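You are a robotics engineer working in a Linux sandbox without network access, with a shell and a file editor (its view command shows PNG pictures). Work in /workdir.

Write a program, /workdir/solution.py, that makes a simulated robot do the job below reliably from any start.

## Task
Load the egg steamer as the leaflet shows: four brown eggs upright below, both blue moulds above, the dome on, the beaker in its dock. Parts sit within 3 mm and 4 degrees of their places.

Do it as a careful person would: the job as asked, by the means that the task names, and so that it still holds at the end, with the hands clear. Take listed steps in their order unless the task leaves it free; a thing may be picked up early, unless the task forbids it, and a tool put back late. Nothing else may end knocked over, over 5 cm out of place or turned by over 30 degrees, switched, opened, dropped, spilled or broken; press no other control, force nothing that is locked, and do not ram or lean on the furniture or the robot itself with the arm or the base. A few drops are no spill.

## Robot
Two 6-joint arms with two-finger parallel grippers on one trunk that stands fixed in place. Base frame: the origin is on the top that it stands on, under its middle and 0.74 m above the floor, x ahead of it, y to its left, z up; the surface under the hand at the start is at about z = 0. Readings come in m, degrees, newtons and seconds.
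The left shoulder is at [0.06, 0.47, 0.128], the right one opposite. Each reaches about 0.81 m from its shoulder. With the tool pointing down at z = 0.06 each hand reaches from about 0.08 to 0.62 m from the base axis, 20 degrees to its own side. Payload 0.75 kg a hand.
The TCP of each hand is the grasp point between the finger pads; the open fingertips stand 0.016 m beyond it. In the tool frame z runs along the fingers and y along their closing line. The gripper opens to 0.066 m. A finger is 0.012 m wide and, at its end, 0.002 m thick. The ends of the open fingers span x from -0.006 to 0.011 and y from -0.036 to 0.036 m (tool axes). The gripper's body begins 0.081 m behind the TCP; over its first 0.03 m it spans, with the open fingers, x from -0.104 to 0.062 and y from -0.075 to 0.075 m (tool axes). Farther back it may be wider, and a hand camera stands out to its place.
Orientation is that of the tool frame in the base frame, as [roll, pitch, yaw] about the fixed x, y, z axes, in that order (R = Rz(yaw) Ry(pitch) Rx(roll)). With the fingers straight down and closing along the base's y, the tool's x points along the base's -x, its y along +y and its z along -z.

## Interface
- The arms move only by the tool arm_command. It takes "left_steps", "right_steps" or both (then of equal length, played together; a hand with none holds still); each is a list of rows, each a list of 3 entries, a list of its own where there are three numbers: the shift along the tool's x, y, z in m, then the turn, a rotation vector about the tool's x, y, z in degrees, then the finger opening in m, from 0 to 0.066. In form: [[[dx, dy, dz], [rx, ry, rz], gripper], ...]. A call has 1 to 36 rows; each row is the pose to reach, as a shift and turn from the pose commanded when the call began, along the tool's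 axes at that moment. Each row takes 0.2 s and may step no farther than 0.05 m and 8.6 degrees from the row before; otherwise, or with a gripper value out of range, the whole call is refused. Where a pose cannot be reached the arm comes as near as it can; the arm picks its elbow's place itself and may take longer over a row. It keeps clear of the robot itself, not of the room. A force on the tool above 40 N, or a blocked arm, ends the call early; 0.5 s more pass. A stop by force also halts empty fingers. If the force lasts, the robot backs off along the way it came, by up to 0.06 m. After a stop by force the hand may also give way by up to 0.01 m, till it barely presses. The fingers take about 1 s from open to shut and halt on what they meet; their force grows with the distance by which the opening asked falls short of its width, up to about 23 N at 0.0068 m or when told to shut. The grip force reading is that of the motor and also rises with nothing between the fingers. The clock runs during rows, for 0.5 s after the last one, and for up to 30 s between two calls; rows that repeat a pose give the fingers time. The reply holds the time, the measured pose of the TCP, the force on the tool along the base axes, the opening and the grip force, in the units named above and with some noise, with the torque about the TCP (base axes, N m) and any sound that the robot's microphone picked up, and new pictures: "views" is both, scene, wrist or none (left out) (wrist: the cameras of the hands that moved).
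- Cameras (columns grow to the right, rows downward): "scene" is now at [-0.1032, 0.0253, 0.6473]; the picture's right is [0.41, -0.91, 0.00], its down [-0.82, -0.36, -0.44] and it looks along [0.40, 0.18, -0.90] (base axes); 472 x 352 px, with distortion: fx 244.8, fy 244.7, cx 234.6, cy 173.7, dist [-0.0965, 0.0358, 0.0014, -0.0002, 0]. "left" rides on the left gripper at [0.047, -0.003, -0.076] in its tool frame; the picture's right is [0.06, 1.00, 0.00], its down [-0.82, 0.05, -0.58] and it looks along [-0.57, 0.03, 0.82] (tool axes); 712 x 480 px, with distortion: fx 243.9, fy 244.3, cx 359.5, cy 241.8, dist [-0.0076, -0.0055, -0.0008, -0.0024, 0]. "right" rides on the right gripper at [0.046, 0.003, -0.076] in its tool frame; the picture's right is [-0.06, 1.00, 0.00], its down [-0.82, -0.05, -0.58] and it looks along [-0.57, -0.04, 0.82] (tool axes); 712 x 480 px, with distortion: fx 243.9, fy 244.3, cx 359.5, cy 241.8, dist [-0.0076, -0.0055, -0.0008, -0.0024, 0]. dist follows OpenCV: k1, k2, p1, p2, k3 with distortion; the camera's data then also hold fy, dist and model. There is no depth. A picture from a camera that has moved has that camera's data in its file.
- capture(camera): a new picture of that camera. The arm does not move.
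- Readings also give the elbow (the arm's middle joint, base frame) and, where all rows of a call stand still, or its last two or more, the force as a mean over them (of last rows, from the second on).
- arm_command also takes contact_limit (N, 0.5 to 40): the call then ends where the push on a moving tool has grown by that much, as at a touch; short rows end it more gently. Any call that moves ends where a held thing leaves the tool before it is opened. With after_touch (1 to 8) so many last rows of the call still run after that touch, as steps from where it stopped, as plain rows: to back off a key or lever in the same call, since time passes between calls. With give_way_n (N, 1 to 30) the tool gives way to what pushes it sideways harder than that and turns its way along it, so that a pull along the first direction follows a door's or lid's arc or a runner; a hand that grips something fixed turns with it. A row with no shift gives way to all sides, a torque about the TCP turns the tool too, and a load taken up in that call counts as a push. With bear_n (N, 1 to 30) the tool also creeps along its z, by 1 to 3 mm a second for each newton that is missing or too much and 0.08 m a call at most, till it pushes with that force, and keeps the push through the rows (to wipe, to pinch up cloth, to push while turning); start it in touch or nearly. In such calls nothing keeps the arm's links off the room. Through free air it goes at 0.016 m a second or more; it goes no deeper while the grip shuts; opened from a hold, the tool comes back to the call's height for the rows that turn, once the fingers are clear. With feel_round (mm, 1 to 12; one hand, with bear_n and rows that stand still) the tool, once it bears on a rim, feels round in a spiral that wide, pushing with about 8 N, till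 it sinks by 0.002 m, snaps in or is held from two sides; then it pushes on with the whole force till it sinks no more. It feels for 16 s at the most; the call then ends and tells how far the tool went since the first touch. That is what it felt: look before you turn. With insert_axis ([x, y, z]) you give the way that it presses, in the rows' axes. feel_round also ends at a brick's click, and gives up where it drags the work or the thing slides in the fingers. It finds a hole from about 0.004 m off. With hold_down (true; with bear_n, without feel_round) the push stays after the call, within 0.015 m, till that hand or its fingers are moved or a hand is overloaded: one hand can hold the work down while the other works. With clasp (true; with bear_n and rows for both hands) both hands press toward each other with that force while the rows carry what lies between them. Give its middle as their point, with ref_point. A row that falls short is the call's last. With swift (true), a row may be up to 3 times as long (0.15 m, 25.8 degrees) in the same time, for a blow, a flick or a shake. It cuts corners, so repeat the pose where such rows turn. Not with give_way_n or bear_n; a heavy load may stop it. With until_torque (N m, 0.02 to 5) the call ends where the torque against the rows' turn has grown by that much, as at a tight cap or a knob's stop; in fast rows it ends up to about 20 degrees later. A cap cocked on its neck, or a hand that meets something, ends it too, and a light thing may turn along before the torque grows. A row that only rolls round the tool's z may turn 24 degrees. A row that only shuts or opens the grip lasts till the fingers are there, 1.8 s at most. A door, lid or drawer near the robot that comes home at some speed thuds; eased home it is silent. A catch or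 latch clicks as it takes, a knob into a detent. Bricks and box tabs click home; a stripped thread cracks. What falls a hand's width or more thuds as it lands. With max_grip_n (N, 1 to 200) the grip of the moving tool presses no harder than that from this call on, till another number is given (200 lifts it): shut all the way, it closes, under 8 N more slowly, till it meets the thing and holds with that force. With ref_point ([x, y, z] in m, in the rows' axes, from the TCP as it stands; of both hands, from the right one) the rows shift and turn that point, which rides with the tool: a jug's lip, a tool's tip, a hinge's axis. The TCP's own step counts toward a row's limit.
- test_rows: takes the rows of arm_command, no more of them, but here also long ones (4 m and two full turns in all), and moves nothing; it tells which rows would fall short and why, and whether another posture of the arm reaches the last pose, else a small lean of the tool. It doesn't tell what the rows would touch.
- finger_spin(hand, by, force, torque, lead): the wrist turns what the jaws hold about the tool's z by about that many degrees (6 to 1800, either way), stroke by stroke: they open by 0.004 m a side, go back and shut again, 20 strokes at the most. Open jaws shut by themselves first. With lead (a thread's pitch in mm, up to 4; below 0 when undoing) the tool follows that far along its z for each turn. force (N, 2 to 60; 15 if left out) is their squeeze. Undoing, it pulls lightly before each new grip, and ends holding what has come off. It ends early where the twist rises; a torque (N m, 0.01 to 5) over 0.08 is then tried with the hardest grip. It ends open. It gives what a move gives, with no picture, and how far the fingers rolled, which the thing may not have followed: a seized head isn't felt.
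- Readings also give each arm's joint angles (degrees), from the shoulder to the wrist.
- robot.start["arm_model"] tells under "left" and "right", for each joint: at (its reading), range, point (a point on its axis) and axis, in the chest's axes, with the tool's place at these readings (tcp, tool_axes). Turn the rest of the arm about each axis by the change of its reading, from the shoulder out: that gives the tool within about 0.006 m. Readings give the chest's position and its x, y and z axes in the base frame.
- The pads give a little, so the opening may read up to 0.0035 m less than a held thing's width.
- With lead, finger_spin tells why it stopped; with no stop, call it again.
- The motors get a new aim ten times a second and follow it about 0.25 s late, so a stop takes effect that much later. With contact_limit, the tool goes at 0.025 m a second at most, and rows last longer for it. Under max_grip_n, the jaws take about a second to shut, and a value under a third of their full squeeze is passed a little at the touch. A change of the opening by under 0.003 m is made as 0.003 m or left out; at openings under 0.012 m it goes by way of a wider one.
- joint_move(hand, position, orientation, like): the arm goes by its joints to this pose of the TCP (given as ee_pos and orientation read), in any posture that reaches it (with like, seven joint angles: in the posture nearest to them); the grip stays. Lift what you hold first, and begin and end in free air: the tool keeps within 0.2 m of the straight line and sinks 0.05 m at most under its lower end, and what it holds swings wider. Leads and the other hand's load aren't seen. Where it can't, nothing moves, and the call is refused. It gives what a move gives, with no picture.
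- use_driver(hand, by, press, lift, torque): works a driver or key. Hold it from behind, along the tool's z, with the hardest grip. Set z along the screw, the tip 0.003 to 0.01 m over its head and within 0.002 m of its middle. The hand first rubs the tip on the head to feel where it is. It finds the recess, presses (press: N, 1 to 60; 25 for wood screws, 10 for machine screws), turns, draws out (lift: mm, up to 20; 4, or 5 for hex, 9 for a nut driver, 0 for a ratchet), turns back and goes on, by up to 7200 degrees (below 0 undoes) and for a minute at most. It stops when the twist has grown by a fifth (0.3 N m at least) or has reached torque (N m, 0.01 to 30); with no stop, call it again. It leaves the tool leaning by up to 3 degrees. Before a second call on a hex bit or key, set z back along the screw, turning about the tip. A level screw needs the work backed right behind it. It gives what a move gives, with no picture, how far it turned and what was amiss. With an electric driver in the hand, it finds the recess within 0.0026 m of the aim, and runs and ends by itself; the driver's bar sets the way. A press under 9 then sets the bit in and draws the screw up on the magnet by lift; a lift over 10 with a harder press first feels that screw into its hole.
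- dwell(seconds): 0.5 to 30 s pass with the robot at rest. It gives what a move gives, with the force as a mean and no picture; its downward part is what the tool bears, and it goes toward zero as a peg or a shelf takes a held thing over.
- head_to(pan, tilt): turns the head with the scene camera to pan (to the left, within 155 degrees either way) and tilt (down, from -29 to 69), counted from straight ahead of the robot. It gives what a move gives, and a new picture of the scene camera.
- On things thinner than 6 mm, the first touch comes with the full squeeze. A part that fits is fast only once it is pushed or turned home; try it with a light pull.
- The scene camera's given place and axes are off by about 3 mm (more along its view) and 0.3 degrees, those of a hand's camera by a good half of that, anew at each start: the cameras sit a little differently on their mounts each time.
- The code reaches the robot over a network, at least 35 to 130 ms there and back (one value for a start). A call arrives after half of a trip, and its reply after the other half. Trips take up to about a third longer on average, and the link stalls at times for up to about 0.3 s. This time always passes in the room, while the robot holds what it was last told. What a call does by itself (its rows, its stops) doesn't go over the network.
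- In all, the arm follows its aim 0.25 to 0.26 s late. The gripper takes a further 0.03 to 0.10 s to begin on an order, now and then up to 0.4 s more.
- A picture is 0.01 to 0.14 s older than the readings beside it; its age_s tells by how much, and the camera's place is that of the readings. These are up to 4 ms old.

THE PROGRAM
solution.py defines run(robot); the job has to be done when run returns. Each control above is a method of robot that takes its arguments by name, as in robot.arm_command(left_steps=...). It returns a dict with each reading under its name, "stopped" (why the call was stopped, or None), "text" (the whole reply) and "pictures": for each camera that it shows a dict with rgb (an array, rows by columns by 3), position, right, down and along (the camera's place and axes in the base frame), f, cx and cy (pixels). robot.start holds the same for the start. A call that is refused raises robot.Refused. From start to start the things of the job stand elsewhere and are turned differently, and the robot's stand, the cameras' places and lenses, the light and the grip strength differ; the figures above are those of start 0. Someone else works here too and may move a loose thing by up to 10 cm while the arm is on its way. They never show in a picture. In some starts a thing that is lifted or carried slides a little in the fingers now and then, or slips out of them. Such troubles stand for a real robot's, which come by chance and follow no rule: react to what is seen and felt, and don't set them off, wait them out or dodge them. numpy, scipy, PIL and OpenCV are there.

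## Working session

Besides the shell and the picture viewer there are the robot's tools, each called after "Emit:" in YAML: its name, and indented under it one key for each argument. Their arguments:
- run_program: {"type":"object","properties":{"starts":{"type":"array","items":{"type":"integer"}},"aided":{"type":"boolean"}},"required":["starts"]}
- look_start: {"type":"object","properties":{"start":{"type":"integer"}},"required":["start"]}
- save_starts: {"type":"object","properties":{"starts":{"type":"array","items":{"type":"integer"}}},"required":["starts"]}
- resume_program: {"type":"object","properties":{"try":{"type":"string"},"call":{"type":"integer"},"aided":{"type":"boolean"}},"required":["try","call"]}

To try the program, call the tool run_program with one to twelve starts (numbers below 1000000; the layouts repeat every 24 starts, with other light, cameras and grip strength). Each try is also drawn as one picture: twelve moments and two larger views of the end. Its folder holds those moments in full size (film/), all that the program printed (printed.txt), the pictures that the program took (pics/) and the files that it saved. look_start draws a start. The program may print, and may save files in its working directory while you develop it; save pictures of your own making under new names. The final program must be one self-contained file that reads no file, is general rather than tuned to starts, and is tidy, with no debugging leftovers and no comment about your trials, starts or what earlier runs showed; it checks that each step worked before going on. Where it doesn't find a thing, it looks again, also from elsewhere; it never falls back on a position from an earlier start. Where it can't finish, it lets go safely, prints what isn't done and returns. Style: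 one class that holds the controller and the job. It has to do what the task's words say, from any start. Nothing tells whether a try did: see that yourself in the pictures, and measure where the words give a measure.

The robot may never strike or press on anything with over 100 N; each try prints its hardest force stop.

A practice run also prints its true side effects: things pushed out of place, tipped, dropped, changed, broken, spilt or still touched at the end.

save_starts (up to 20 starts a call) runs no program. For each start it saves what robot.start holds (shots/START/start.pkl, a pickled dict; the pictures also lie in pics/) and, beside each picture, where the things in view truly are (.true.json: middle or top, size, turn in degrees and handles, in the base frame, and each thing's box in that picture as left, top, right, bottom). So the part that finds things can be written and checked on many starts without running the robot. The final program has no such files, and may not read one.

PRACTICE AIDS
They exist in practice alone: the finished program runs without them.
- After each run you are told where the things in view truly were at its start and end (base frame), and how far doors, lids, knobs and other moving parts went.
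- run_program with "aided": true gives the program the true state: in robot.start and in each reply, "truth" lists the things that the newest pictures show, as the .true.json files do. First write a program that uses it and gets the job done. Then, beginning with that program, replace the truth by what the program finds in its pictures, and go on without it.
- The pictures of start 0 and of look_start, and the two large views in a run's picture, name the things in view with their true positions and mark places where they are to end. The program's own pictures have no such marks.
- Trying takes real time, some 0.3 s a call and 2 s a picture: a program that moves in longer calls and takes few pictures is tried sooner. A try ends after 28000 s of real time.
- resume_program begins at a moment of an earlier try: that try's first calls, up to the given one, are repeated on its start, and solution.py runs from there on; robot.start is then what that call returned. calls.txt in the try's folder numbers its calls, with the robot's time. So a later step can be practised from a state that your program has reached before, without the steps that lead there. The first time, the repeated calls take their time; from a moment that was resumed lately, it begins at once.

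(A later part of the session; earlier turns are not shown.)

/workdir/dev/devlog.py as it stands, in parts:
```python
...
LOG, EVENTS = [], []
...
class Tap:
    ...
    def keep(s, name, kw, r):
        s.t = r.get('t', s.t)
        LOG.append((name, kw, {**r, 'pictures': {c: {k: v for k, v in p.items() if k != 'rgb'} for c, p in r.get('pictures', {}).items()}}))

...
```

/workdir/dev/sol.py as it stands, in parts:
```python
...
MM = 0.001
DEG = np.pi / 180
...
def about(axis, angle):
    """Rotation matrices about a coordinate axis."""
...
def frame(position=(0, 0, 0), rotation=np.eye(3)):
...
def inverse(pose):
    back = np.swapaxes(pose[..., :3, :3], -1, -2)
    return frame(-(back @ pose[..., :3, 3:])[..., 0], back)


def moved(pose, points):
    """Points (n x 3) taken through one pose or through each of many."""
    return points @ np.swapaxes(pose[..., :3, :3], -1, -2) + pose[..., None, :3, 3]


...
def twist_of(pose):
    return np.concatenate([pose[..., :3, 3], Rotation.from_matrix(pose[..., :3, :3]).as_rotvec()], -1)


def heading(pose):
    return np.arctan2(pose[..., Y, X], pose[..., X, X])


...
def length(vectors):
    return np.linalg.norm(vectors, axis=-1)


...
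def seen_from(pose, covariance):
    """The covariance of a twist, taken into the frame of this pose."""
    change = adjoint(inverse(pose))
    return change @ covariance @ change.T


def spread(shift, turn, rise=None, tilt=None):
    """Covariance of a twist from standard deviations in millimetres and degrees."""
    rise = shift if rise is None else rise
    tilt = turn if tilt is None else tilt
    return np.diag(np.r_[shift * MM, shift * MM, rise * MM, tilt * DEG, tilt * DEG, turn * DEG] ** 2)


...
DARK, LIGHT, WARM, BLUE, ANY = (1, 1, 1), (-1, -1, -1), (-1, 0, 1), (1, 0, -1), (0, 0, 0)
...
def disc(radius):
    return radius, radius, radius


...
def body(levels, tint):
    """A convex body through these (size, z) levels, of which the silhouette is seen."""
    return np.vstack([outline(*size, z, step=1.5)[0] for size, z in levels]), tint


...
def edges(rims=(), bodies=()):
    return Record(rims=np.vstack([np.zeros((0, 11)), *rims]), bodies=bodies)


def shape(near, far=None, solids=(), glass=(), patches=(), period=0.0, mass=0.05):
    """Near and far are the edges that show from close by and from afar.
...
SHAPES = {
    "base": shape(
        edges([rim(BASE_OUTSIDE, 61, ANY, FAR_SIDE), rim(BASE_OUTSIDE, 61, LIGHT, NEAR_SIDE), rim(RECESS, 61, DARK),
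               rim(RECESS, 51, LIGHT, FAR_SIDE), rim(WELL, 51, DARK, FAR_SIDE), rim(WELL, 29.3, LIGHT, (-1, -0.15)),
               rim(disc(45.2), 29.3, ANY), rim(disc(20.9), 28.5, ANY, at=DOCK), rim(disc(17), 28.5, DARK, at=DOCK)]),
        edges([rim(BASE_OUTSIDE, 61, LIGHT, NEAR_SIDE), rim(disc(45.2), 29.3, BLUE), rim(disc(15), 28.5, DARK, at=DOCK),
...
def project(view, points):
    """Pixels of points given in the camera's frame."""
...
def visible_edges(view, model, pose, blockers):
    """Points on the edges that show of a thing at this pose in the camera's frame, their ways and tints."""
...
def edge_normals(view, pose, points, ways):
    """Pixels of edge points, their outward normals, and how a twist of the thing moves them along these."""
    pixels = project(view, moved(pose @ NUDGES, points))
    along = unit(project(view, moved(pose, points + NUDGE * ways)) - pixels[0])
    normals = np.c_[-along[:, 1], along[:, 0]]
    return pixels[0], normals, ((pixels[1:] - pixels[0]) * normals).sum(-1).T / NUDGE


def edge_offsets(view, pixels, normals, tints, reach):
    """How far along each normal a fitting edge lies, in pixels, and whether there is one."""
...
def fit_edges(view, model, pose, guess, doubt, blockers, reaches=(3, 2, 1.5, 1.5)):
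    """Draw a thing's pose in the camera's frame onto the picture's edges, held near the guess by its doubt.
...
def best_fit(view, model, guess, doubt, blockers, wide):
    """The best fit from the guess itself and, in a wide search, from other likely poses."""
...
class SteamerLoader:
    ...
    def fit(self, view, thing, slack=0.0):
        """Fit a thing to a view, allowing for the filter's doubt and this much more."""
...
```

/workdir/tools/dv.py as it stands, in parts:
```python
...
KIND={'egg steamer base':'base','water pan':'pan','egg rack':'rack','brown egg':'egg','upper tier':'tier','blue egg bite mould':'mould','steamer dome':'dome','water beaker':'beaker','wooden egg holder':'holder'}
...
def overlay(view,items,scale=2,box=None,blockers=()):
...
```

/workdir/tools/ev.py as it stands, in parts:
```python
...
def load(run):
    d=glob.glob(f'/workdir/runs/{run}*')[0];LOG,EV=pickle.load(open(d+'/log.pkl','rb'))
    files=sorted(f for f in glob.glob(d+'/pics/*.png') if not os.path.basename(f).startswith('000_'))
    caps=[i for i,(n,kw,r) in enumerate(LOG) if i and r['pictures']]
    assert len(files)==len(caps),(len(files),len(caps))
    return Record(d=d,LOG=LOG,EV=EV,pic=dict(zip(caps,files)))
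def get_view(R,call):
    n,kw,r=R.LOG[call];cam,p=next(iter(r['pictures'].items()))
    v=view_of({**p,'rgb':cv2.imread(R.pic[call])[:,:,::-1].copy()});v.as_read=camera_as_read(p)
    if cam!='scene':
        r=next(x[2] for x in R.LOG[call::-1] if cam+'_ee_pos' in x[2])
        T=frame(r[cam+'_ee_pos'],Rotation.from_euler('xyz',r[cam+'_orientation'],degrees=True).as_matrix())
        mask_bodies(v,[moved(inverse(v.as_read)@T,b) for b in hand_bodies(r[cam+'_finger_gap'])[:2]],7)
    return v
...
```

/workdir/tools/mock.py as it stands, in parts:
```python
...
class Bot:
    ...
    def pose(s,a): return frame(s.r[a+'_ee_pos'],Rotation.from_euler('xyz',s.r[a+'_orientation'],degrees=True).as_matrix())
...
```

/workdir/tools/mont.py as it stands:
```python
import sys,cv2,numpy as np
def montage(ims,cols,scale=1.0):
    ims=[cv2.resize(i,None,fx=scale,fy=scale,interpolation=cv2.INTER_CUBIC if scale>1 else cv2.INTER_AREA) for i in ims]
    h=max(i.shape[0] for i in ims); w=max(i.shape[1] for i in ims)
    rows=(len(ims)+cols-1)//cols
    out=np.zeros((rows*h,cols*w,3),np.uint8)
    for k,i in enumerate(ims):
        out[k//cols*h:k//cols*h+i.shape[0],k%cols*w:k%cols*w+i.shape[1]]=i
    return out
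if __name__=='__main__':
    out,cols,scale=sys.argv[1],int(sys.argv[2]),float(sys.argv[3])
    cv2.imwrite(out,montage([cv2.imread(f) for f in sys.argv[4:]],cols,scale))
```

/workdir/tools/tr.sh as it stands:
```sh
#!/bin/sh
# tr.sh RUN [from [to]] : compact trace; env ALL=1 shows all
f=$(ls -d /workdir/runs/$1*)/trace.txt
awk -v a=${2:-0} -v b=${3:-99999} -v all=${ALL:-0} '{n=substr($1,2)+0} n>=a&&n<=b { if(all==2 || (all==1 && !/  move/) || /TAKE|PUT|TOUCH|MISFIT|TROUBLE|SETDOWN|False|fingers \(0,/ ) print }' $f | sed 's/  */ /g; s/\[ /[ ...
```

```bash
cd /workdir; tools/tr.sh 017 | head -90
```

```text
[10 t30] TAKE left pan [269.8 436.2 0.] joints [7.4 -12.2 146. -0. 46.2 7.3] lean 0
[16 t38] fingers (0, 200) gap 0.0024 23.1
[18 t40] PUT left pan 0 0.014 effort 1.23 joints [-24.7 4.4 116.3 1. 59.9 -23.9]
[27 t52] TOUCH 0.2
[28 t52] MISFIT pan* [0.7 0. 0.1 0.4] [-0.3 0.6 -0. -0.1 -0.] | true [368. 267. 51.] tilt 2 est-true [-0.3 3.9 -1.]
[32 t57] MISFIT pan [1.4 1. 0.2 0.2] [-1.2 0.5 -1. -0.2 -0.1] | true [368. 268. 38.] tilt 0 est-true [-0.9 2.6 -0.5]
[33 t57] TAKE left rack [506.7 583.3 -0.] joints [14.2 26.5 87.6 0. 65.9 -31.] lean 0
[39 t67] fingers (0, 200) gap 0.0149 23.2
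[41 t68] PUT left rack 0 0.0 effort 0.04 joints [-33.1 6.6 107.2 -0.2 66.3 28.8]
[49 t81] TOUCH 3.4
[50 t81] MISFIT rack* [0.6 0.9 0.4 0.2] [-0.1 0.7 0.9 0.4 -0.1] | true [369. 267. 75.] tilt 0 est-true [-1. 1.9 1.4]
[54 t87] MISFIT rack [1.1 0.7 0.5 0.] [-0. 1.2 0.7 0.3 -0.4] | true [369. 266. 75.] tilt 0 est-true [-0.5 2.9 1.2]
[55 t87] TAKE left egg [108.8 99.3 -0.] joints [-82.5 13.4 111.4 -0. 55.2 -7.5] lean 0
[61 t99] fingers (0, 8) gap 0.041 6.1
[63 t100] PUT left egg 0 0.0 effort 1.17 joints [-31.2 1.4 119.4 0.8 58.8 0.]
[70 t111] TOUCH 3.7
[71 t111] MISFIT egg* [0.3 1.3 1.9 0.] [-1.2 -0.2 1.3 -0.5 1.8] | true [340. 302. 68.] tilt 4 est-true [-0.5 2.5 1.2]
[75 t116] MISFIT egg [0.4 1.1 3.2 0.] [-1.3 -0.6 1.2 -2.1 2.4] | true [340. 302. 66.] tilt 6 est-true [-0.5 2. 3.1]
[76 t116] TAKE left egg [156. -92.3 -0.] joints [-80.7 40.6 66.2 1.4 61.3 -6.3] lean 12
[82 t128] fingers (0, 8) gap 0.0405 6.6
[84 t130] SETDOWN left egg 50
[89 t140] TOUCH 2.5
[92 t144] TAKE left egg [120. 110. 0.] joints [-80.5 12.1 113.5 0. 54.5 0.7] lean 0
[98 t153] fingers (0, 8) gap 0.0418 6.6
[100 t154] PUT left egg 3 0.0 effort 0.0 joints [-34.6 2.9 116.2 -1.3 38.4 -9.8]
[102 t158] see l egg* False n42 m0.39 s20 n42 m0.35 s1 [1.7 -5.8 -0.3 -8.2 -2.7 0.9] | true [345. 181. 119.] tilt 65 est-true [1.6 3. -12.1]
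[108 t165] TOUCH -0.1
[109 t165] MISFIT egg* [0.2 1.1 1.7 0.] [0.4 1. -1.1 1.6 -0.6] | true [396. 232. 80.] tilt 69 est-true [0.9 2.5 -12.6]
[113 t169] see l egg False n46 m0.39 s13 n45 m0.40 s9 [-0.4 12.6 15.1 12.6 0.3 -1.6] | true [398. 230. 70.] tilt 80 est-true [-0.6 4.7 -3.2]
[113 t169] TROUBLE the egg isn't where it was
[114 t169] search S egg False [398.2 234.2 38.8] 48 [0.01]
[116 t174] search S egg False [398.2 234.2 38.8] 48 [0.01]
[118 t178] search l egg False [398.2 234.2 38.8] 48 [0.09]
[120 t181] search l egg False [398.2 234.2 38.8] 48 []
[122 t186] search l egg False [398.2 234.2 38.8] 48 []
[124 t190] search l egg False [398.2 234.2 38.8] 48 []
[127 t195] search r egg False [398.2 234.2 38.8] 48 [0.04]
[129 t199] search r egg False [398.2 234.2 38.8] 48 [0.01]
[131 t203] search r egg False [398.2 234.2 38.8] 48 []
[133 t207] search r egg False [398.2 234.2 38.8] 48 []
[134 t210] TAKE left egg [97.8 18.8 0.] joints [-81. 31. 83.5 -9.7 73.4 -47.6] lean 12
[140 t222] fingers (0, 8) gap 0.041 6.7
[142 t223] SETDOWN left egg 49
[147 t232] TOUCH 1.9
[150 t236] search S egg False [398.2 234.2 38.8] 48 []
[152 t243] search S egg False [398.2 234.2 38.8] 48 [0.0]
[154 t247] search l egg False [398.2 234.2 38.8] 48 [0.02]
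[156 t250] search l egg False [398.2 234.2 38.8] 48 [0.19]
[158 t255] search l egg False [398.2 234.2 38.8] 48 []
[160 t259] search l egg False [398.2 234.2 38.8] 48 []
[163 t264] search r egg False [398.2 234.2 38.8] 48 [0.06]
[165 t267] search r egg False [398.2 234.2 38.8] 48 [0.06, 0.04]
[167 t272] search r egg False [398.2 234.2 38.8] 48 []
[169 t275] search r egg False [398.2 234.2 38.8] 48 []
[170 t278] TAKE left egg [159.3 0.4 0.] joints [-78. 30.9 82.7 0. 66.4 -3.9] lean 0
[177 t292] fingers (0, 8) gap 0.0416 6.7
[179 t293] PUT left egg 2 0.0 effort 0.83 joints [-39.9 8.4 109.6 -0.3 63.3 -0.2]
[188 t307] TOUCH 0.4
[189 t307] MISFIT egg* [0.4 1.9 0.9 0.] [0.3 -0.2 -1.9 -0.8 0.2] | true [336. 234. 67.] tilt 2 est-true [2.1 2.2 -0.8]
[193 t313] MISFIT egg [0.3 1.6 1.4 0.] [-0.2 -0.9 -1.6 -1.3 0.6] | true [336. 235. 66.] tilt 3 est-true [1.5 1.4 0.6]
[194 t313] search S egg False [398.2 234.2 38.8] 48 [0.06, 0.01]
[196 t319] search S egg False [398.2 234.2 38.8] 48 [0.11]
[198 t322] search l egg False [398.2 234.2 38.8] 48 [0.09]
[200 t325] search l egg False [398.2 234.2 38.8] 48 []
[202 t330] search l egg False [398.2 234.2 38.8] 48 []
[204 t334] search l egg False [398.2 234.2 38.8] 48 []
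[207 t340] search r egg False [398.2 234.2 38.8] 48 [0.07]
[209 t342] search r egg False [398.2 234.2 38.8] 48 [0.05]
[211 t347] search r egg False [398.2 234.2 38.8] 48 []
[213 t351] search r egg False [398.2 234.2 38.8] 48 [0.05]
[214 t354] TROUBLE there is no way to bring the egg to its place
[215 t354] search S egg False [398.2 234.2 38.8] 48 [0.01]
[216 t354] search S egg False [398.2 234.2 38.8] 48 [0.01]
[218 t358] search l egg False [398.2 234.2 38.8] 48 [0.08]
[220 t362] search l egg False [398.2 234.2 38.8] 48 []
[222 t366] search l egg False [398.2 234.2 38.8] 48 [0.04]
[224 t370] search l egg False [398.2 234.2 38.8] 48 []
[227 t376] search r egg False [398.2 234.2 38.8] 48 [0.07, 0.05]
[229 t378] search r egg False [398.2 234.2 38.8] 48 [0.04, -0.01]
[231 t383] search r egg False [398.2 234.2 38.8] 48 []
[233 t386] search r egg False [398.2 234.2 38.8] 48 []
[234 t390] TROUBLE there is no way to bring the egg to its place
[235 t390] search S egg False [398.2 234.2 38.8] 48 [0.0]
[236 t390] search S egg False [398.2 234.2 38.8] 48 [0.0]
[238 t394] search l egg False [398.2 234.2 38.8] 48 [0.09]
[240 t398] search l egg False [398.2 234.2 38.8] 48 []
[242 t402] search l egg False [398.2 234.2 38.8] 48 []
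[244 t406] search l egg False [398.2 234.2 38.8] 48 []
[247 t412] search r egg False [398.2 234.2 38.8] 48 [0.1]
[249 t415] search r egg False [398.2 234.2 38.8] 48 [0.03, -0.02]
```

```bash
cd /workdir && ALL=2 C=190 tools/tr.sh 017 76 113 | grep -v "see l \(base\|tier\|holder\|rack\)"; tools/tr.sh 017 250 400 | grep -v search | head -20;  cd tools; python - <<'E'
from ev import *
R=load('017')
for i in range(76,114):
    n,kw,r=R.LOG[i]
    t=[t for t in r.get('truth',[]) or [] if 'brown egg' in t['name']]
    p=next(x[2]['left_ee_pos'] for x in R.LOG[i::-1] if 'left_ee_pos' in x[2])
    if t and n!='capture':
        x=min(t,key=lambda x:length(np.array(x['centre'])-p));print(i,r.get('left_finger_gap'),r.get('left_finger_force'),x['centre'],x['tilt'],np.round((np.array(x['centre'])-p)*1e3))
E
```

```text
[76 t116] CHOOSE egg left 1.1 cpu 0.9
[76 t116] TAKE left egg [156. -92.3 -0.] joints [-80.7 40.6 66.2 1.4 61.3 -6.3] lean 12
[77 t122] move l [155.7 -90.9 79.8] miss [-1.3 0. 1.1] [-0.2 0.1 -0.1] F [0.5, -0.3, 1.1]
[78 t122] see l egg True n44 m0.97 s7 [-1.5 1.7 4. -2.2 -0.6 0.] | true [153. -89. 28.] tilt 0 est-true [2.5 -2.2 0.]
[79 t124] move l [155.1 -89.8 74.9] miss [-0.2 0.8 0.9] [0.1 0.1 0.1] F [0.3, 0.3, 2.2]
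[80 t124] see l egg True n48 m0.95 s5 [-0.4 0.7 3.4 -2.2 -0.2 -0.] | true [153. -89. 28.] tilt 0 est-true [2.4 -1.7 0.]
[81 t126] move l [155.1 -89.3 34.9] miss [-0.7 0.9 0.1] [0.3 0.1 0.2] F [-0.1, 0.9, 2.1]
[82 t128] fingers (0, 8) gap 0.0405 6.6
[83 t130] move l [155. -87.6 61.4] miss [0.1 -0. -1.5] [0.1 0.1 0.1] F [-0.5, -2.4, -5.1]
[84 t130] see l egg* True n26 m0.86 s3 [-0.6 1.3 2.1 -0.1 0.7 1.3] | true [154. -89. 57.] tilt 0 est-true [1.9 -1.7 0.7]
[84 t130] SETDOWN left egg 50
[85 t135] move l [119.4 113.1 55.9] miss [0.8 1. -1.4] [0.1 -0. 0.3] F [0.9, 0.2, 1.3]
[86 t135] see l egg* True n24 m0.82 s2 [-0.2 0.8 1.6 -0.9 -0.5 0.6] | true [120. 112. 50.] tilt 0 est-true [0.1 -1. 2.2]
[87 t137] move l [119.5 112.9 35.7] miss [-1.3 0.3 -0.3] [-0. 0.2 -0.1] F [-0.5, -0.3, 1.6]
[88 t138] move l [119.5 112.9 29.9] miss [-1. -1. 2.] [-0.3 0.1 0.2] F [-1.0, -0.5, 5.7]
[89 t140] move l [119.5 112.9 28.2] miss [-0.8 -3.1 2.5] [-0.9 -0. 0.1] F [-1.3, -1.7, 7.1]
[89 t140] TOUCH 2.5
[90 t142] fingers (0.04933333333333334,) gap 0.0494 0.1
[91 t144] move l [119.2 109.7 75.7] miss [1. -0.8 0.9] [0. -0.1 0.2] F [0.7, -1.0, -3.7]
[92 t144] see S dome None n15 m0.98 s1 [-0.1 0.5 0.1 0.3 0.8 0.7] | true [266. 608. 34.] tilt 0 est-true [-3. 3.7 -0.5]
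[92 t144] see S beaker None n17 m0.97 s5 [33.6 30.5 -86.1 6.2 -0.4 0.] | true [128. 204. 30.] tilt 0 est-true [-0.9 0.1 -0.]
[92 t144] CHOOSE egg left 0.76 cpu 0.9
[92 t144] TAKE left egg [120. 110. 0.] joints [-80.5 12.1 113.5 0. 54.5 0.7] lean 0
[93 t147] move l [120. 110. 80.] miss [-0.4 -0.5 0.4] [-0.1 0.1 0.] F [-0.2, 4.1, -1.4]
[94 t147] see l egg True n44 m0.22 s6 n49 m0.71 s22 [10. -39.5 -3.7 0.6 0.1 1.] | true [126. 68. 22.] tilt 102 est-true [-0.9 4.3 6.]
[95 t148] move l [125.1 72.3 75.] miss [-1.6 -0.9 0.1] [-0.1 -0. -0.1] F [-0.6, 5.3, -1.0]
[96 t148] see l egg True n43 m0.38 s11 n43 m0.47 s10 [2.2 -5.1 -4. 2.7 -1.1 11.] | true [126. 68. 22.] tilt 102 est-true [-0. -1.8 6.]
[97 t150] move l [126. 66.2 35.] miss [-0.4 0.2 -0.1] [-0.2 -0. 0.1] F [2.0, -1.6, 2.9]
[98 t153] fingers (0, 8) gap 0.0418 6.6
[99 t154] move l [125.3 66.5 63.9] miss [0.7 0.1 -0.6] [0.3 -0. 0.1] F [0.0, -0.9, -4.3]
[100 t154] see l egg* True n24 m0.25 s3 n37 m0.54 s19 [-1. 20.9 -12.9 22.6 1.2 0.3] | true [123. 73. 50.] tilt 88 est-true [0.9 4.8 -9.7]
[100 t154] PUT left egg 3 0.0 effort 0.0 joints [-34.6 2.9 116.2 -1.3 38.4 -9.8]
[101 t158] move l [348. 183.2 132.1] miss [-0.5 0.1 0.9] [-0. 0. 0.2] F [-0.1, -0.8, 1.5]
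[102 t158] see l egg* False n42 m0.39 s20 n42 m0.35 s1 [1.7 -5.8 -0.3 -8.2 -2.7 0.9] | true [345. 181. 119.] tilt 65 est-true [1.6 3. -12.1]
[103 t160] move l [398. 233.3 117.3] miss [0.7 0. -0.6] [-0.2 -0.1 -0.1] F [-0.6, -0.3, 1.0]
[104 t160] see l egg* True n40 m0.50 s17 n39 m0.52 s3 [2.3 -6.1 -0.8 -8.6 -3.6 4.8] | true [397. 231. 104.] tilt 65 est-true [2.1 2.4 -13.8]
[105 t161] move l [398.6 234. 106.2] miss [0.5 0.3 0.6] [-0.1 -0.1 0.] F [-3.9, 2.0, -1.7]
[106 t162] move l [398.6 234. 101.3] miss [-0.5 0.1 -0.3] [-0.2 0.1 0.] F [0.6, -0.3, 1.9]
[107 t164] move l [398.6 234. 95.5] miss [0.1 0.3 -0.7] [-0.1 0. 0.1] F [0.7, -0.2, 1.5]
[108 t165] move l [398.6 234. 92.7] miss [-0.1 0.5 -0.1] [-0.1 0. 0.1] F [0.4, -0.5, 1.5]
[108 t165] TOUCH -0.1
[109 t165] see l egg* True n32 m0.45 s9 n33 m0.40 s4 [-0.7 4.5 7.5 5.5 0.3 -1.] | true [396. 232. 80.] tilt 69 est-true [0.9 2.5 -12.6]
[109 t165] MISFIT egg* [0.2 1.1 1.7 0.] [0.4 1. -1.1 1.6 -0.6] | true [396. 232. 80.] tilt 69 est-true [0.9 2.5 -12.6]
[110 t166] fingers (0.04933333333333334,) gap 0.0489 0.1
[111 t168] move l [398.8 234.6 137.5] miss [0.4 0.8 -0.1] [0.2 -0.1 0.1] F [2.0, -1.2, -3.6]
[112 t169] move l [406.1 228.9 138.9] miss [-0.2 1.9 -1.3] [-0. 0.1 0.1] F [-3.8, 2.4, -0.6]
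[113 t169] see l egg False n46 m0.39 s13 n45 m0.40 s9 [-0.4 12.6 15.1 12.6 0.3 -1.6] | true [398. 230. 70.] tilt 80 est-true [-0.6 4.7 -3.2]
[113 t169] TROUBLE the egg isn't where it was
[254 t426] TROUBLE there is no way to bring the egg to its place
[274 t461] TROUBLE there is no way to bring the egg to its place
[280 t468] TAKE left egg [452.7 240.8 -0.] joints [-25.7 41.9 66.6 -10.2 93.4 155.7] lean 24
[283 t479] see l rack False n64 m0.35 s6 [-0.6 0. 0.2 -0.1 -0.3 0.6] | true [368. 268. 75.] tilt 0 est-true [1.2 1.3 1.7]
[283 t479] see l egg False n40 m0.23 s5 n40 m0.24 s4 [-1.6 -10.8 3. -1.1 1.1 -2.3] | true [397. 231. 70.] tilt 80 est-true [55.7 9.8 -42.]
[283 t479] TROUBLE the egg isn't where it was
[305 t523] TROUBLE there is no way to bring the egg to its place
[311 t530] TAKE left egg [454. 240.3 -0.] joints [-25.7 42.2 66. -10.2 93.6 155.7] lean 24
[314 t540] see l egg False n40 m0.23 s5 n40 m0.22 s3 [-3.1 -8.8 -2.7 -0.1 0.8 -7.1] | true [397. 231. 70.] tilt 80 est-true [57. 9.3 -42.]
[314 t540] TROUBLE the egg isn't where it was
[336 t584] TROUBLE there is no way to bring the egg to its place
77 0.0616 0.0 [0.153, -0.089, 0.028] 0 [  3.   5. -56.]
79 0.0616 0.1 [0.153, -0.089, 0.028] 0 [  3.   3. -51.]
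81 0.0616 0.0 [0.153, -0.089, 0.028] 0 [  3.   3. -11.]
82 0.0405 6.6 [0.154, -0.089, 0.028] 0 [ 4.  2. -8.]
83 0.0405 6.6 [0.154, -0.089, 0.057] 0 [ 4.  2. -7.]
85 0.0405 6.6 [0.12, 0.112, 0.05] 0 [ 3.  1. -6.]
87 0.0405 6.7 [0.119, 0.112, 0.031] 1 [ 4.  2. -6.]
88 0.0405 6.4 [0.119, 0.11, 0.028] 2 [ 3.  1. -6.]
89 0.0405 6.5 [0.119, 0.108, 0.028] 7 [ 3.  1. -5.]
90 0.0494 0.1 [0.12, 0.104, 0.027] 14 [ 4. -2. -6.]
91 0.0494 0.0 [0.12, 0.101, 0.027] 20 [  3.  -5. -51.]
93 0.0624 0.0 [0.126, 0.068, 0.022] 101 [ 10. -39. -60.]
95 0.0624 0.0 [0.126, 0.068, 0.022] 102 [  6.  -0. -55.]
97 0.0624 0.1 [0.126, 0.068, 0.022] 102 [  4.   5. -14.]
98 0.0418 6.6 [0.123, 0.073, 0.021] 88 [  1.   9. -14.]
99 0.0418 6.6 [0.123, 0.073, 0.05] 88 [  1.   9. -14.]
101 0.0418 6.9 [0.345, 0.181, 0.119] 65 [ -1.   2. -15.]
103 0.0418 6.8 [0.397, 0.231, 0.104] 65 [ -1.   2. -15.]
105 0.0418 7.1 [0.396, 0.232, 0.095] 69 [ -3.   2. -14.]
106 0.0418 6.9 [0.395, 0.232, 0.089] 69 [ -3.   2. -14.]
107 0.0418 6.6 [0.396, 0.232, 0.082] 69 [ -2.   2. -15.]
108 0.0418 7.1 [0.396, 0.232, 0.081] 69 [ -2.   1. -14.]
110 0.0489 0.1 [0.398, 0.231, 0.07] 79 [ -0.   0. -24.]
111 0.0489 0.1 [0.398, 0.23, 0.07] 80 [ -0.  -2. -69.]
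112 0.0659 0.1 [0.398, 0.23, 0.07] 80 [ -7.   3. -69.]
```

```bash
cd /workdir/tools; cat > tt.py <<'E'
"""tt.py RUN word from to [arm]: truth of the nearest such thing after each move"""
from ev import *
R=load(sys.argv[1]);word=sys.argv[2];arm=(sys.argv[5:]+['left'])[0]
for i in range(int(sys.argv[3]),int(sys.argv[4])+1):
    n,kw,r=R.LOG[i]
    t=[t for t in r.get('truth',[]) or [] if word in t['name']]
    if t and n!='capture':
        p=r[arm+'_ee_pos'];x=min(t,key=lambda x:length(np.array(x['centre'])-p));print(i,r[arm+'_finger_gap'],r[arm+'_finger_force'],np.round(np.array(x['centre'])*1e3),'tilt',x['tilt'],'yaw',x['yaw'],np.round((np.array(x['centre'])-p)*1e3),r[arm+'_force'])
E
python tt.py 017 'brown egg' 60 74;python tt.py 017 'brown egg' 140 149; python tt.py 017 'brown egg' 176 192; python - <<'E'
import json,glob
for s in range(24):
    T=json.load(open(glob.glob(f'/workdir/shots/{s}/pics/*scene*.true.json')[0]))
    T=T if isinstance(T,list) else T.get('things',T)
    print(s,[t['centre'][2] for t in T if 'brown egg' in t['name']],end='; ')
print();print({t['name']:t['size'] for t in T})
E
```

```text
60 0.0618 0.0 [107.  98.  28.] tilt 0 yaw -41.0 [ 4.  5. -9.] [0.8, 0.1, 2.6]
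61 0.041 6.1 [107.  98.  28.] tilt 0 yaw -41.0 [ 3.  5. -8.] [0.4, -0.6, 4.0]
62 0.041 6.7 [106.  98.  58.] tilt 0 yaw -41.0 [ 3.  5. -9.] [0.8, 0.2, -4.5]
64 0.041 6.6 [339. 202. 107.] tilt 1 yaw 2.0 [-0.  4. -7.] [-0.2, -0.3, 2.1]
66 0.0405 6.9 [338. 302.  93.] tilt 1 yaw 2.0 [-1.  3. -3.] [0.2, -0.8, 1.2]
68 0.0405 6.9 [339. 301.  77.] tilt 4 yaw 2.0 [-1.  3. -3.] [-4.2, 2.5, -1.4]
69 0.0405 6.9 [339. 302.  71.] tilt 4 yaw 2.0 [-2.  3. -3.] [-0.7, 0.5, 0.5]
70 0.0405 6.8 [340. 302.  68.] tilt 4 yaw 2.0 [-1.  3. -3.] [-2.1, 0.3, 14.8]
72 0.0494 0.1 [340. 302.  66.] tilt 6 yaw 0.0 [ 0.  5. -5.] [0.7, -1.6, 1.6]
73 0.0497 0.0 [340. 302.  66.] tilt 6 yaw 0.0 [ -0.   5. -50.] [1.2, -1.2, -3.8]
74 0.0656 0.1 [340. 302.  66.] tilt 6 yaw 0.0 [  1.   4. -50.] [4.8, -2.2, -0.4]
140 0.041 6.7 [96. 22. 28.] tilt 2 yaw 125.0 [ 1.  5. -6.] [0.4, 1.2, 1.8]
141 0.041 7.0 [97. 21. 58.] tilt 2 yaw 125.0 [ 2.  4. -6.] [-0.3, -2.5, -3.4]
143 0.041 6.5 [158.  -1.  53.] tilt 1 yaw 80.0 [ 3.  4. -6.] [-2.1, 7.7, -0.4]
145 0.041 6.8 [157.   1.  34.] tilt 1 yaw 80.0 [ 2.  5. -5.] [0.2, -0.5, 1.2]
146 0.041 6.8 [158.   1.  29.] tilt 1 yaw 80.0 [ 3.  5. -5.] [-1.1, -0.6, 1.1]
147 0.0408 6.6 [158.   0.  28.] tilt 4 yaw 80.0 [ 3.  5. -5.] [-0.5, -3.9, 6.7]
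148 0.0489 0.1 [156.   2.  27.] tilt 0 yaw 80.0 [ 2.  7. -6.] [0.6, -2.7, 0.2]
149 0.0489 0.1 [156.   2.  28.] tilt 0 yaw 80.0 [  1.   7. -49.] [-0.2, -2.2, -3.8]
176 0.0618 0.1 [156.   2.  28.] tilt 0 yaw 80.0 [ 2.  3. -9.] [1.7, -1.2, -0.4]
177 0.0416 6.7 [157.   2.  29.] tilt 0 yaw 80.0 [  3.   4. -10.] [-1.0, 3.0, -0.4]
178 0.0416 6.6 [157.   1.  59.] tilt 0 yaw 80.0 [ 3.  4. -9.] [0.2, -1.7, -3.4]
180 0.0416 6.8 [434. 284. 110.] tilt 1 yaw 115.0 [-1.  2. -6.] [0.8, 0.7, 1.6]
182 0.0416 6.9 [336. 236.  90.] tilt 2 yaw 115.0 [ 1.  4. -7.] [1.7, 0.7, 1.2]
184 0.0416 6.3 [337. 236.  78.] tilt 2 yaw 115.0 [ 1.  3. -7.] [0.0, 0.4, 1.3]
185 0.0416 6.2 [337. 235.  78.] tilt 2 yaw 115.0 [ 1.  3. -7.] [-1.2, 1.2, -4.1]
186 0.0416 7.0 [337. 234.  73.] tilt 2 yaw 115.0 [ 1.  3. -6.] [-0.1, -0.5, 1.7]
187 0.0416 6.4 [336. 235.  67.] tilt 2 yaw 115.0 [ 0.  3. -6.] [0.7, 0.1, 2.4]
188 0.0416 6.4 [336. 234.  67.] tilt 2 yaw 114.0 [ 0.  3. -6.] [1.0, -0.6, 5.3]
190 0.0494 0.0 [337. 235.  66.] tilt 2 yaw 114.0 [ 2.  5. -7.] [-0.1, -0.9, 0.1]
191 0.0494 0.0 [336. 235.  66.] tilt 3 yaw 111.0 [  0.   4. -51.] [1.1, -0.9, -3.6]
192 0.0659 0.2 [397. 231.  70.] tilt 80 yaw 61.0 [ 10.  -0. -47.] [-0.2, -0.2, 1.6]
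0 [0.028, 0.028, 0.028, 0.031]; 1 [0.028, 0.031, 0.031, 0.028]; 2 [0.028, 0.028, 0.028, 0.031]; 3 [0.028, 0.028, 0.028, 0.028]; 4 [0.028, 0.028, 0.028, 0.031]; 5 [0.028, 0.028, 0.031, 0.031]; 6 [0.028, 0.031, 0.028, 0.031]; 7 [0.031, 0.031, 0.031, 0.028]; 8 [0.028, 0.031, 0.028, 0.028]; 9 [0.028, 0.028, 0.031, 0.028]; 10 [0.028, 0.028, 0.031, 0.031]; 11 [0.028, 0.028, 0.031, 0.028]; 12 [0.028, 0.028, 0.028, 0.031]; 13 [0.028, 0.028, 0.028, 0.028]; 14 [0.028, 0.028, 0.028, 0.028]; 15 [0.028, 0.028, 0.028, 0.028]; 16 [0.028, 0.028, 0.028, 0.031]; 17 [0.028, 0.031, 0.028, 0.028]; 18 [0.031, 0.028, 0.028, 0.031]; 19 [0.028, 0.028, 0.028, 0.031]; 20 [0.031, 0.028, 0.028, 0.031]; 21 [0.028, 0.028, 0.028, 0.031]; 22 [0.028, 0.031, 0.031, 0.031]; 23 [0.031, 0.028, 0.028, 0.031]; 
{'egg steamer base': [0.204, 0.146, 0.061], 'water pan': [0.125, 0.113, 0.019], 'egg rack': [0.142, 0.13, 0.05], 'brown egg': [0.043, 0.043, 0.056], 'upper tier': [0.142, 0.13, 0.089], 'blue egg bite mould': [0.048, 0.048, 0.03], 'steamer dome': [0.134, 0.122, 0.067], 'water beaker': [0.036, 0.035, 0.06], 'wooden egg holder': [0.122, 0.122, 0.019], 'leaflet': [0.42, 0.193, 0.265], 'waffle iron top': [0.112, 0.166, 0.024], 'lamp cap': [0.018, 0.018, 0.016]}
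```

```bash
cd /workdir/tools; W=420 python ev.py 017 57:egg 78:egg 75:egg 193:egg 63:egg 71:egg; cat dv.py
```

```text
import sys,pickle,json,time;sys.path[:0]=['/workdir/dev','/workdir/tools']
from sol import *
from mont import montage
np.set_printoptions(precision=2,suppress=True,linewidth=190)
KIND={'egg steamer base':'base','water pan':'pan','egg rack':'rack','brown egg':'egg','upper tier':'tier','blue egg bite mould':'mould','steamer dome':'dome','water beaker':'beaker','wooden egg holder':'holder'}
def true_things(T):
    o=[]
    for t in T:
        k=KIND.get(t['name'])
        if k:
            P=frame([*t['centre'][:2],t['foot_top_z'][0]],about(Z,t['yaw']*DEG))
            o.append((k,P@frame((-.023,0,0)) if k=='base' else P))
    return o
def overlay(view,items,scale=2,box=None,blockers=()):
    im=np.clip(view.smooth[:,:,::-1],0,255).astype(np.uint8).copy()
    im[cv2.morphologyEx(view.masked,cv2.MORPH_GRADIENT,np.ones((2,2)))>0]=(255,0,255)
    im=cv2.resize(im,None,fx=scale,fy=scale,interpolation=cv2.INTER_CUBIC);U=[]
    for it in items:
        k,pose=it[:2]
        P,W,t=visible_edges(view,SHAPES[k],pose,it[2] if len(it)>2 else blockers)
        if not len(P): continue
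        u,n,_=edge_normals(view,pose,P,W);d,f=edge_offsets(view,u,n,t,1.5);U.append(u)
        for a,ok in zip(u,f&(abs(d)<.7)): cv2.circle(im,tuple(np.round(((a+.5)*scale-.5)*8).astype(int)),8,(0,255,0) if ok else (0,0,255),-1,cv2.LINE_AA,3)
    if box=='auto' and U: u=np.vstack(U);box=(*np.maximum(u.min(0)-12,0),*(u.max(0)+12))
    if box is not None and box!='auto': x0,y0,x1,y1=(np.array(box)*scale).astype(int);im=im[y0:y1,x0:x1]
    return im
```

View /workdir/v/a.png

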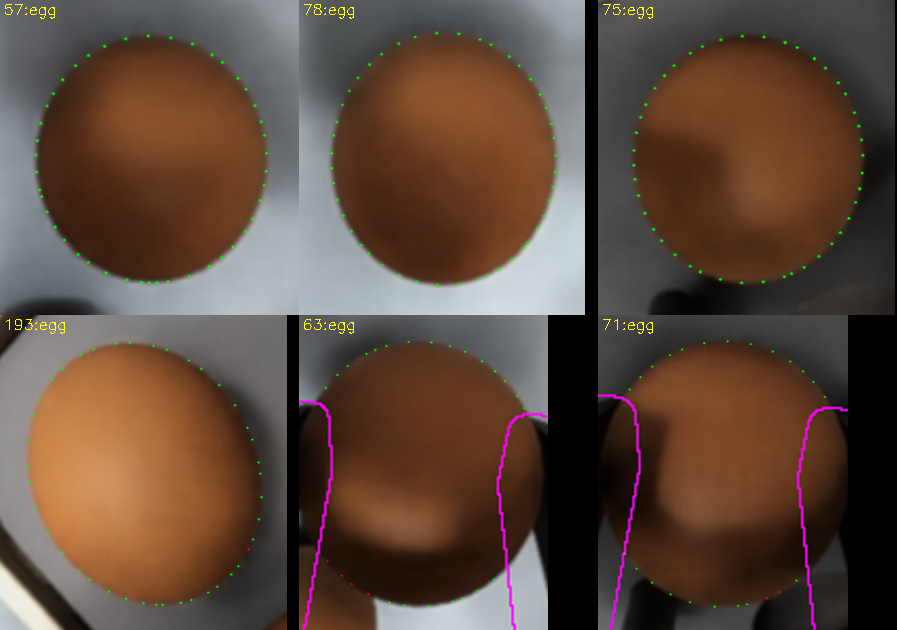

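```bash
cd /workdir/tools; cat > ba.py <<'E'
"""generic shape refinement: refine(kind, build, params, fixed, runs, keep)"""
from ev import *
from scipy.spatial import cKDTree
import copy
def gather(kind,runs,keep=lambda e:True,most=60):
    out=[]
    for run in runs:
        R=load(run);seen=set()
        for e in R.EV:
            if e['ev']=='fit' and e['kind']==kind and e['arm'] and e['fit'].count>=24 and (e['call'],e['slot']) not in seen:
                seen.add((e['call'],e['slot']));e['run']=run
                n,kw,r=R.LOG[e['call']];c=moved(e['place'],np.array([(0,0,SHAPES[kind].height/2)]))[0]
                ts=[t for t in r.get('truth') or [] if KIND.get(t['name'])==kind]
                e['true']=min(ts,key=lambda t:length(t['centre']-c)) if ts else None
                if length(e['fit'].pose[:3,3])<.26 and keep(e): out.append((R,e))
    idx=np.unique(np.linspace(0,len(out)-1,min(most,len(out))).astype(int));obs=[]
    for R,e in (out[i] for i in idx):
        obs.append(Record(e=e,view=get_view(R,e['call']),pose=e['fit'].pose.copy(),guess=e['guess'],doubt=spread(4,3),
                   blockers=[(inverse(P)@e['place'],SHAPES[k].blocks) for k,P in e['others'] if length(P[:3,3]-e['place'][:3,3])<.3]))
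    return obs
def model_of(kind,drawing):
    m=copy.copy(SHAPES[kind]);m.near=m.far=drawing;return m
def refine(kind,build,p,free,obs,iters=4,reach=3,prior=3.0):
    p=dict(p);p0=dict(p);h=.02
    for it in range(iters):
        m=model_of(kind,build(**p));ms=[model_of(kind,build(**{**p,k:p[k]+h})) for k in free]
        H=np.eye(len(free))/prior**2;g=-np.array([p[k]-p0[k] for k in free])/prior**2;res=[];mt=[]
        for o in obs:
            f=fit_edges(o.view,m,o.pose,o.guess,o.doubt,o.blockers,(reach,2,1.5))
            if f is None: continue
            o.pose=f.pose;o.fit=f;mt.append(f.match)
            P,W,t=visible_edges(o.view,m,o.pose,o.blockers);u,n,S=edge_normals(o.view,o.pose,P,W);d,ok=edge_offsets(o.view,u,n,t,reach)
            J=[]
            for q in ms:
                P2=visible_edges(o.view,q,o.pose,o.blockers)[0];dist,j=cKDTree(P2).query(P)
                du=((project(o.view,moved(o.pose,P2[j]))-u)*n).sum(1)/h;J.append(np.where((dist<.4*MM)&(abs(du)<12),du,0))
            J=np.array(J).T.reshape(len(P),len(free));w=ok*min(1,60/len(P))/.25**2/(1+(d/(.25*reach))**2)
            K=np.linalg.inv(o.doubt);A=S.T*w@S+K;B=S.T*w@J;b=S.T*w@d-K@twist_of(inverse(o.guess)@o.pose)
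            H+=J.T*w@J-B.T@np.linalg.solve(A,B);g+=J.T*w@d-B.T@np.linalg.solve(A,b);res.append(d[ok])
        step=np.linalg.solve(H,g)
        for k,s in zip(free,step): p[k]+=s
        reach=max(1.5,reach*.75)
        print(it,len(mt),'match %.3f'%np.mean(mt),'mad %.3f'%np.median(abs(np.concatenate(res))))
    sd=np.sqrt(np.diag(np.linalg.inv(H)))
    print(', '.join(f'{k}={p[k]:.2f}±{s:.2f}' for k,s in zip(free,sd)));return p
def show(kind,build,p,obs,which,W=420):
    old=SHAPES[kind];SHAPES[kind]=model_of(kind,build(**p));ims=[]
    for i in which:
        o=obs[i];im=overlay(o.view,[(kind,o.pose,o.blockers)],3,'auto');s=min(W/im.shape[1],W*.8/im.shape[0]);im=cv2.resize(im,None,fx=s,fy=s,interpolation=cv2.INTER_AREA)
        cv2.putText(im,f"{o.e['run']}:{o.e['call']}",(3,14),0,.5,(0,255,255),1);ims.append(im)
    SHAPES[kind]=old;cv2.imwrite('/workdir/v/a.png',montage(ims,min(len(ims),1280//W)))
E
cat > b_egg.py <<'E'
from ba import *
def build(k,q,R,H):
    t=np.linspace(.05,np.pi-.05,60);r=np.sin(t)*(1+.01*k*np.cos(t)+.01*q*np.cos(t)**2);r*=R/r.max()
    return edges([],[body([(disc(a),z) for a,z in zip(r,H/2*(1-np.cos(t)))],WARM)])
obs=gather('egg',sys.argv[1:],lambda e:e['true'] and not e['held'] and (e['true']['tilt']==0 and e['true']['centre'][2]<.035 or e['true']['tilt']>70))
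for o in obs:
    if o.e['true']['tilt']==0:
        P=frame([*o.e['place'][:2,3],o.e['true']['centre'][2]-.028],about(Z,heading(o.e['place'])));o.guess=inverse(o.e['camera'])@P;o.doubt=spread(6,1,1.5,.3)
    else: o.doubt=None
obs=[o for o in obs if o.doubt is not None]
p=refine('egg',build,dict(k=0,q=0,R=21.5,H=56),['k','q','R','H'],obs,prior=10)
p=refine('egg',build,{**p,'R':21.5,'H':56},['k','q'],obs,prior=10)
p=refine('egg',build,{**p,'q':0},['k'],obs,prior=10)
print([ (o.e['call'],round(twist_of(inverse(o.guess)@o.pose)[2]*1e3,1),round(o.fit.match,2)) for o in obs])
E
python b_egg.py 017
```

```text
0 8 match 0.928 mad 0.131
1 8 match 0.968 mad 0.091
2 8 match 0.969 mad 0.086
3 8 match 0.971 mad 0.071
k=-2.26±1.06, q=0.28±0.35, R=22.19±0.07, H=55.46±0.28
0 8 match 0.949 mad 0.112
1 8 match 0.977 mad 0.071
2 8 match 0.977 mad 0.073
3 8 match 0.978 mad 0.061
k=-8.69±0.18, q=1.27±0.17
0 8 match 0.978 mad 0.059
1 8 match 0.980 mad 0.073
2 8 match 0.976 mad 0.070
3 8 match 0.977 mad 0.063
k=-8.73±0.38
[(57, np.float64(2.4), 0.97), (59, np.float64(2.0), 0.98), (78, np.float64(2.2), 0.97), (80, np.float64(1.7), 0.96), (136, np.float64(2.0), 0.99), (138, np.float64(2.0), 0.98), (172, np.float64(1.5), 0.98), (174, np.float64(1.2), 0.98)]
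```

```bash
cd /workdir/tools; python - <<'E'
from ev import *
R=load('017');ims=[]
for c in (94,96,113,118,283):
    im=cv2.imread(R.pic[c]);ims.append(cv2.resize(im,None,fx=.6,fy=.6,interpolation=cv2.INTER_AREA))
cv2.imwrite('/workdir/v/a.png',montage(ims,3))
E
```

```text
(no output)
```

View /workdir/v/a.png

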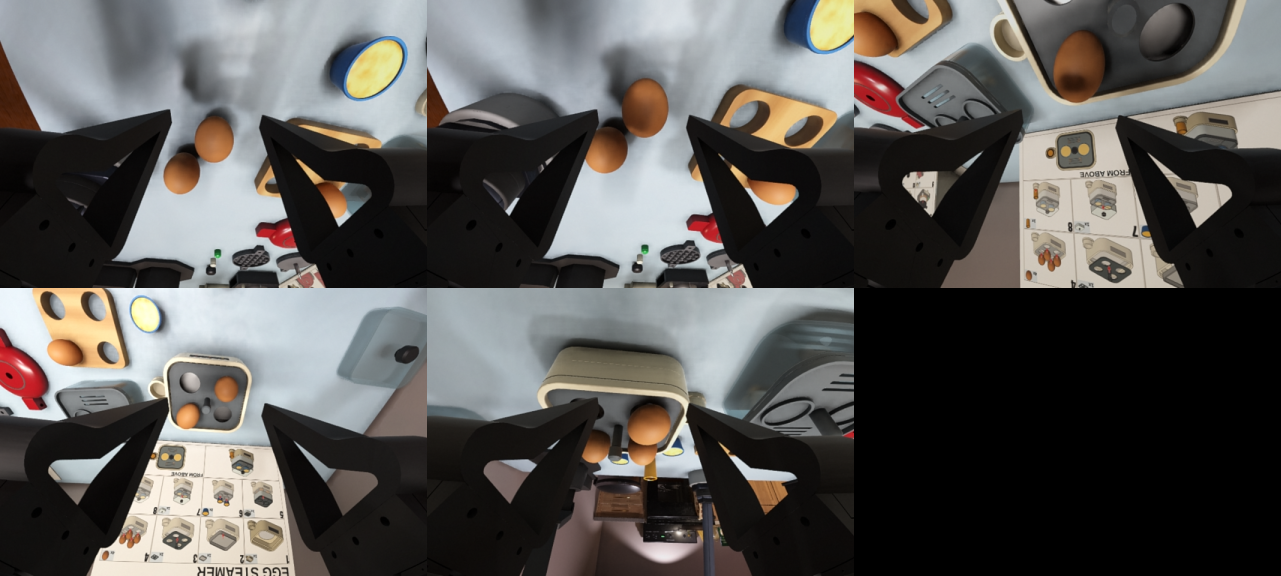

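```bash
cd /workdir/tools; cat > b_egg.py <<'E'
from ba import *
def build(k,q,R,H,c=0):
    t=np.linspace(.05,np.pi-.05,60);r=np.sin(t)*(1+.01*k*np.cos(t)+.01*q*np.cos(t)**2+.01*c*np.cos(t)**3);r*=R/r.max()
    return edges([],[body([(disc(a),z) for a,z in zip(r,H/2*(1-np.cos(t)))],WARM)])
obs=gather('egg',['017'],lambda e:e['true'] and not e['held'] and (e['true']['tilt']==0 and e['true']['centre'][2]<.035 or e['true']['tilt']>70))
p=dict(k=8,q=0,R=21.5,H=56,c=0);m=model_of('egg',build(**p));mid=frame((0,0,.028))
R=load('017')
e=[e for e in R.EV if e['ev']=='fit' and e['call']==113][0];e={**e,'run':'017','true':dict(tilt=80,centre=[.398,.230,.07]),'place':frame((.398,.233,.042))}
obs.append(Record(e=e,view=get_view(R,113),blockers=[]))
for o in obs:
    tr=o.e['true']
    if tr['tilt']==0:
        P=frame([*o.e['place'][:2,3],tr['centre'][2]-.028],about(Z,heading(o.e['place'])));o.guess=inverse(o.e['camera'])@P;o.doubt=spread(6,1,1.5,.3)
    else:
        best=None;o.blockers=[]
        for yaw in range(0,360,20):
            P=frame(np.array(tr['centre'])+(.001,.002,0),about(Z,yaw*DEG)@about(Y,tr['tilt']*DEG))@inverse(mid)
            D=seen_from(inverse(mid),np.diag(np.r_[1.5*MM,5*MM,5*MM,15*DEG,1*DEG,1*DEG]**2));g=inverse(o.e['camera'])@P
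            f=best_fit(o.view,m,g,D,[],True)
            if f and (best is None or f.match>best[0].match): best=f,g,D,yaw
        o.pose,o.guess,o.doubt=best[0].pose,best[1],best[2];print(o.e['call'],best[3],best[0].match)
p=refine('egg',build,p,['k','q','R','H','c'],obs,prior=10)
print([ (o.e['call'],np.round(twist_of(inverse(o.guess@mid)@o.pose@mid)[:3]*1e3,1).tolist(),round(o.fit.match,2)) for o in obs])
show('egg',build,p,obs,[i for i,o in enumerate(obs) if o.e['true']['tilt']])
p=refine('egg',build,{**p,'R':21.5,'H':56},['k','q','c'],obs,prior=10)
print([ (o.e['call'],np.round(twist_of(inverse(o.guess@mid)@o.pose@mid)[:3]*1e3,1).tolist(),round(o.fit.match,2)) for o in obs])
E
python b_egg.py
```

```text
94 280 0.691618255407201
96 120 0.7562905376982502
113 120 0.6987665998932181
0 11 match 0.808 mad 0.219
1 11 match 0.840 mad 0.184
2 11 match 0.875 mad 0.132
3 11 match 0.897 mad 0.090
k=5.59±0.20, q=-4.09±0.20, R=22.03±0.04, H=57.14±0.15, c=19.42±1.22
[(57, [-2.2, -3.0, 3.1], 0.96), (59, [-0.0, 0.4, 2.9], 0.97), (78, [-1.4, 1.6, 3.1], 0.96), (80, [0.0, 0.5, 2.6], 0.96), (94, [-1.1, -1.4, 4.0], 0.74), (96, [2.3, 2.0, -1.4], 0.73), (136, [-0.3, 0.7, 2.8], 0.99), (138, [-0.1, -0.0, 2.9], 0.97), (172, [-0.6, -0.9, 2.3], 0.97), (174, [-0.0, -0.0, 2.1], 0.98), (113, [-0.8, 0.4, 1.0], 0.64)]
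0 11 match 0.904 mad 0.079
1 11 match 0.908 mad 0.092
2 11 match 0.907 mad 0.093
3 11 match 0.900 mad 0.076
k=4.26±0.39, q=-3.54±0.13, c=21.68±0.42
[(57, [-2.4, -2.1, 6.0], 0.98), (59, [-0.3, 1.3, 5.7], 0.97), (78, [-1.7, 2.7, 5.8], 0.95), (80, [-0.4, 1.6, 5.2], 0.98), (94, [-3.2, -1.4, 2.4], 0.78), (96, [0.1, 1.6, -0.5], 0.71), (136, [-0.8, 1.0, 5.7], 0.98), (138, [-0.6, 0.2, 5.8], 0.98), (172, [-1.4, -0.5, 5.2], 0.98), (174, [-0.8, 0.4, 4.9], 0.98), (113, [-2.7, 1.2, 2.6], 0.62)]
```

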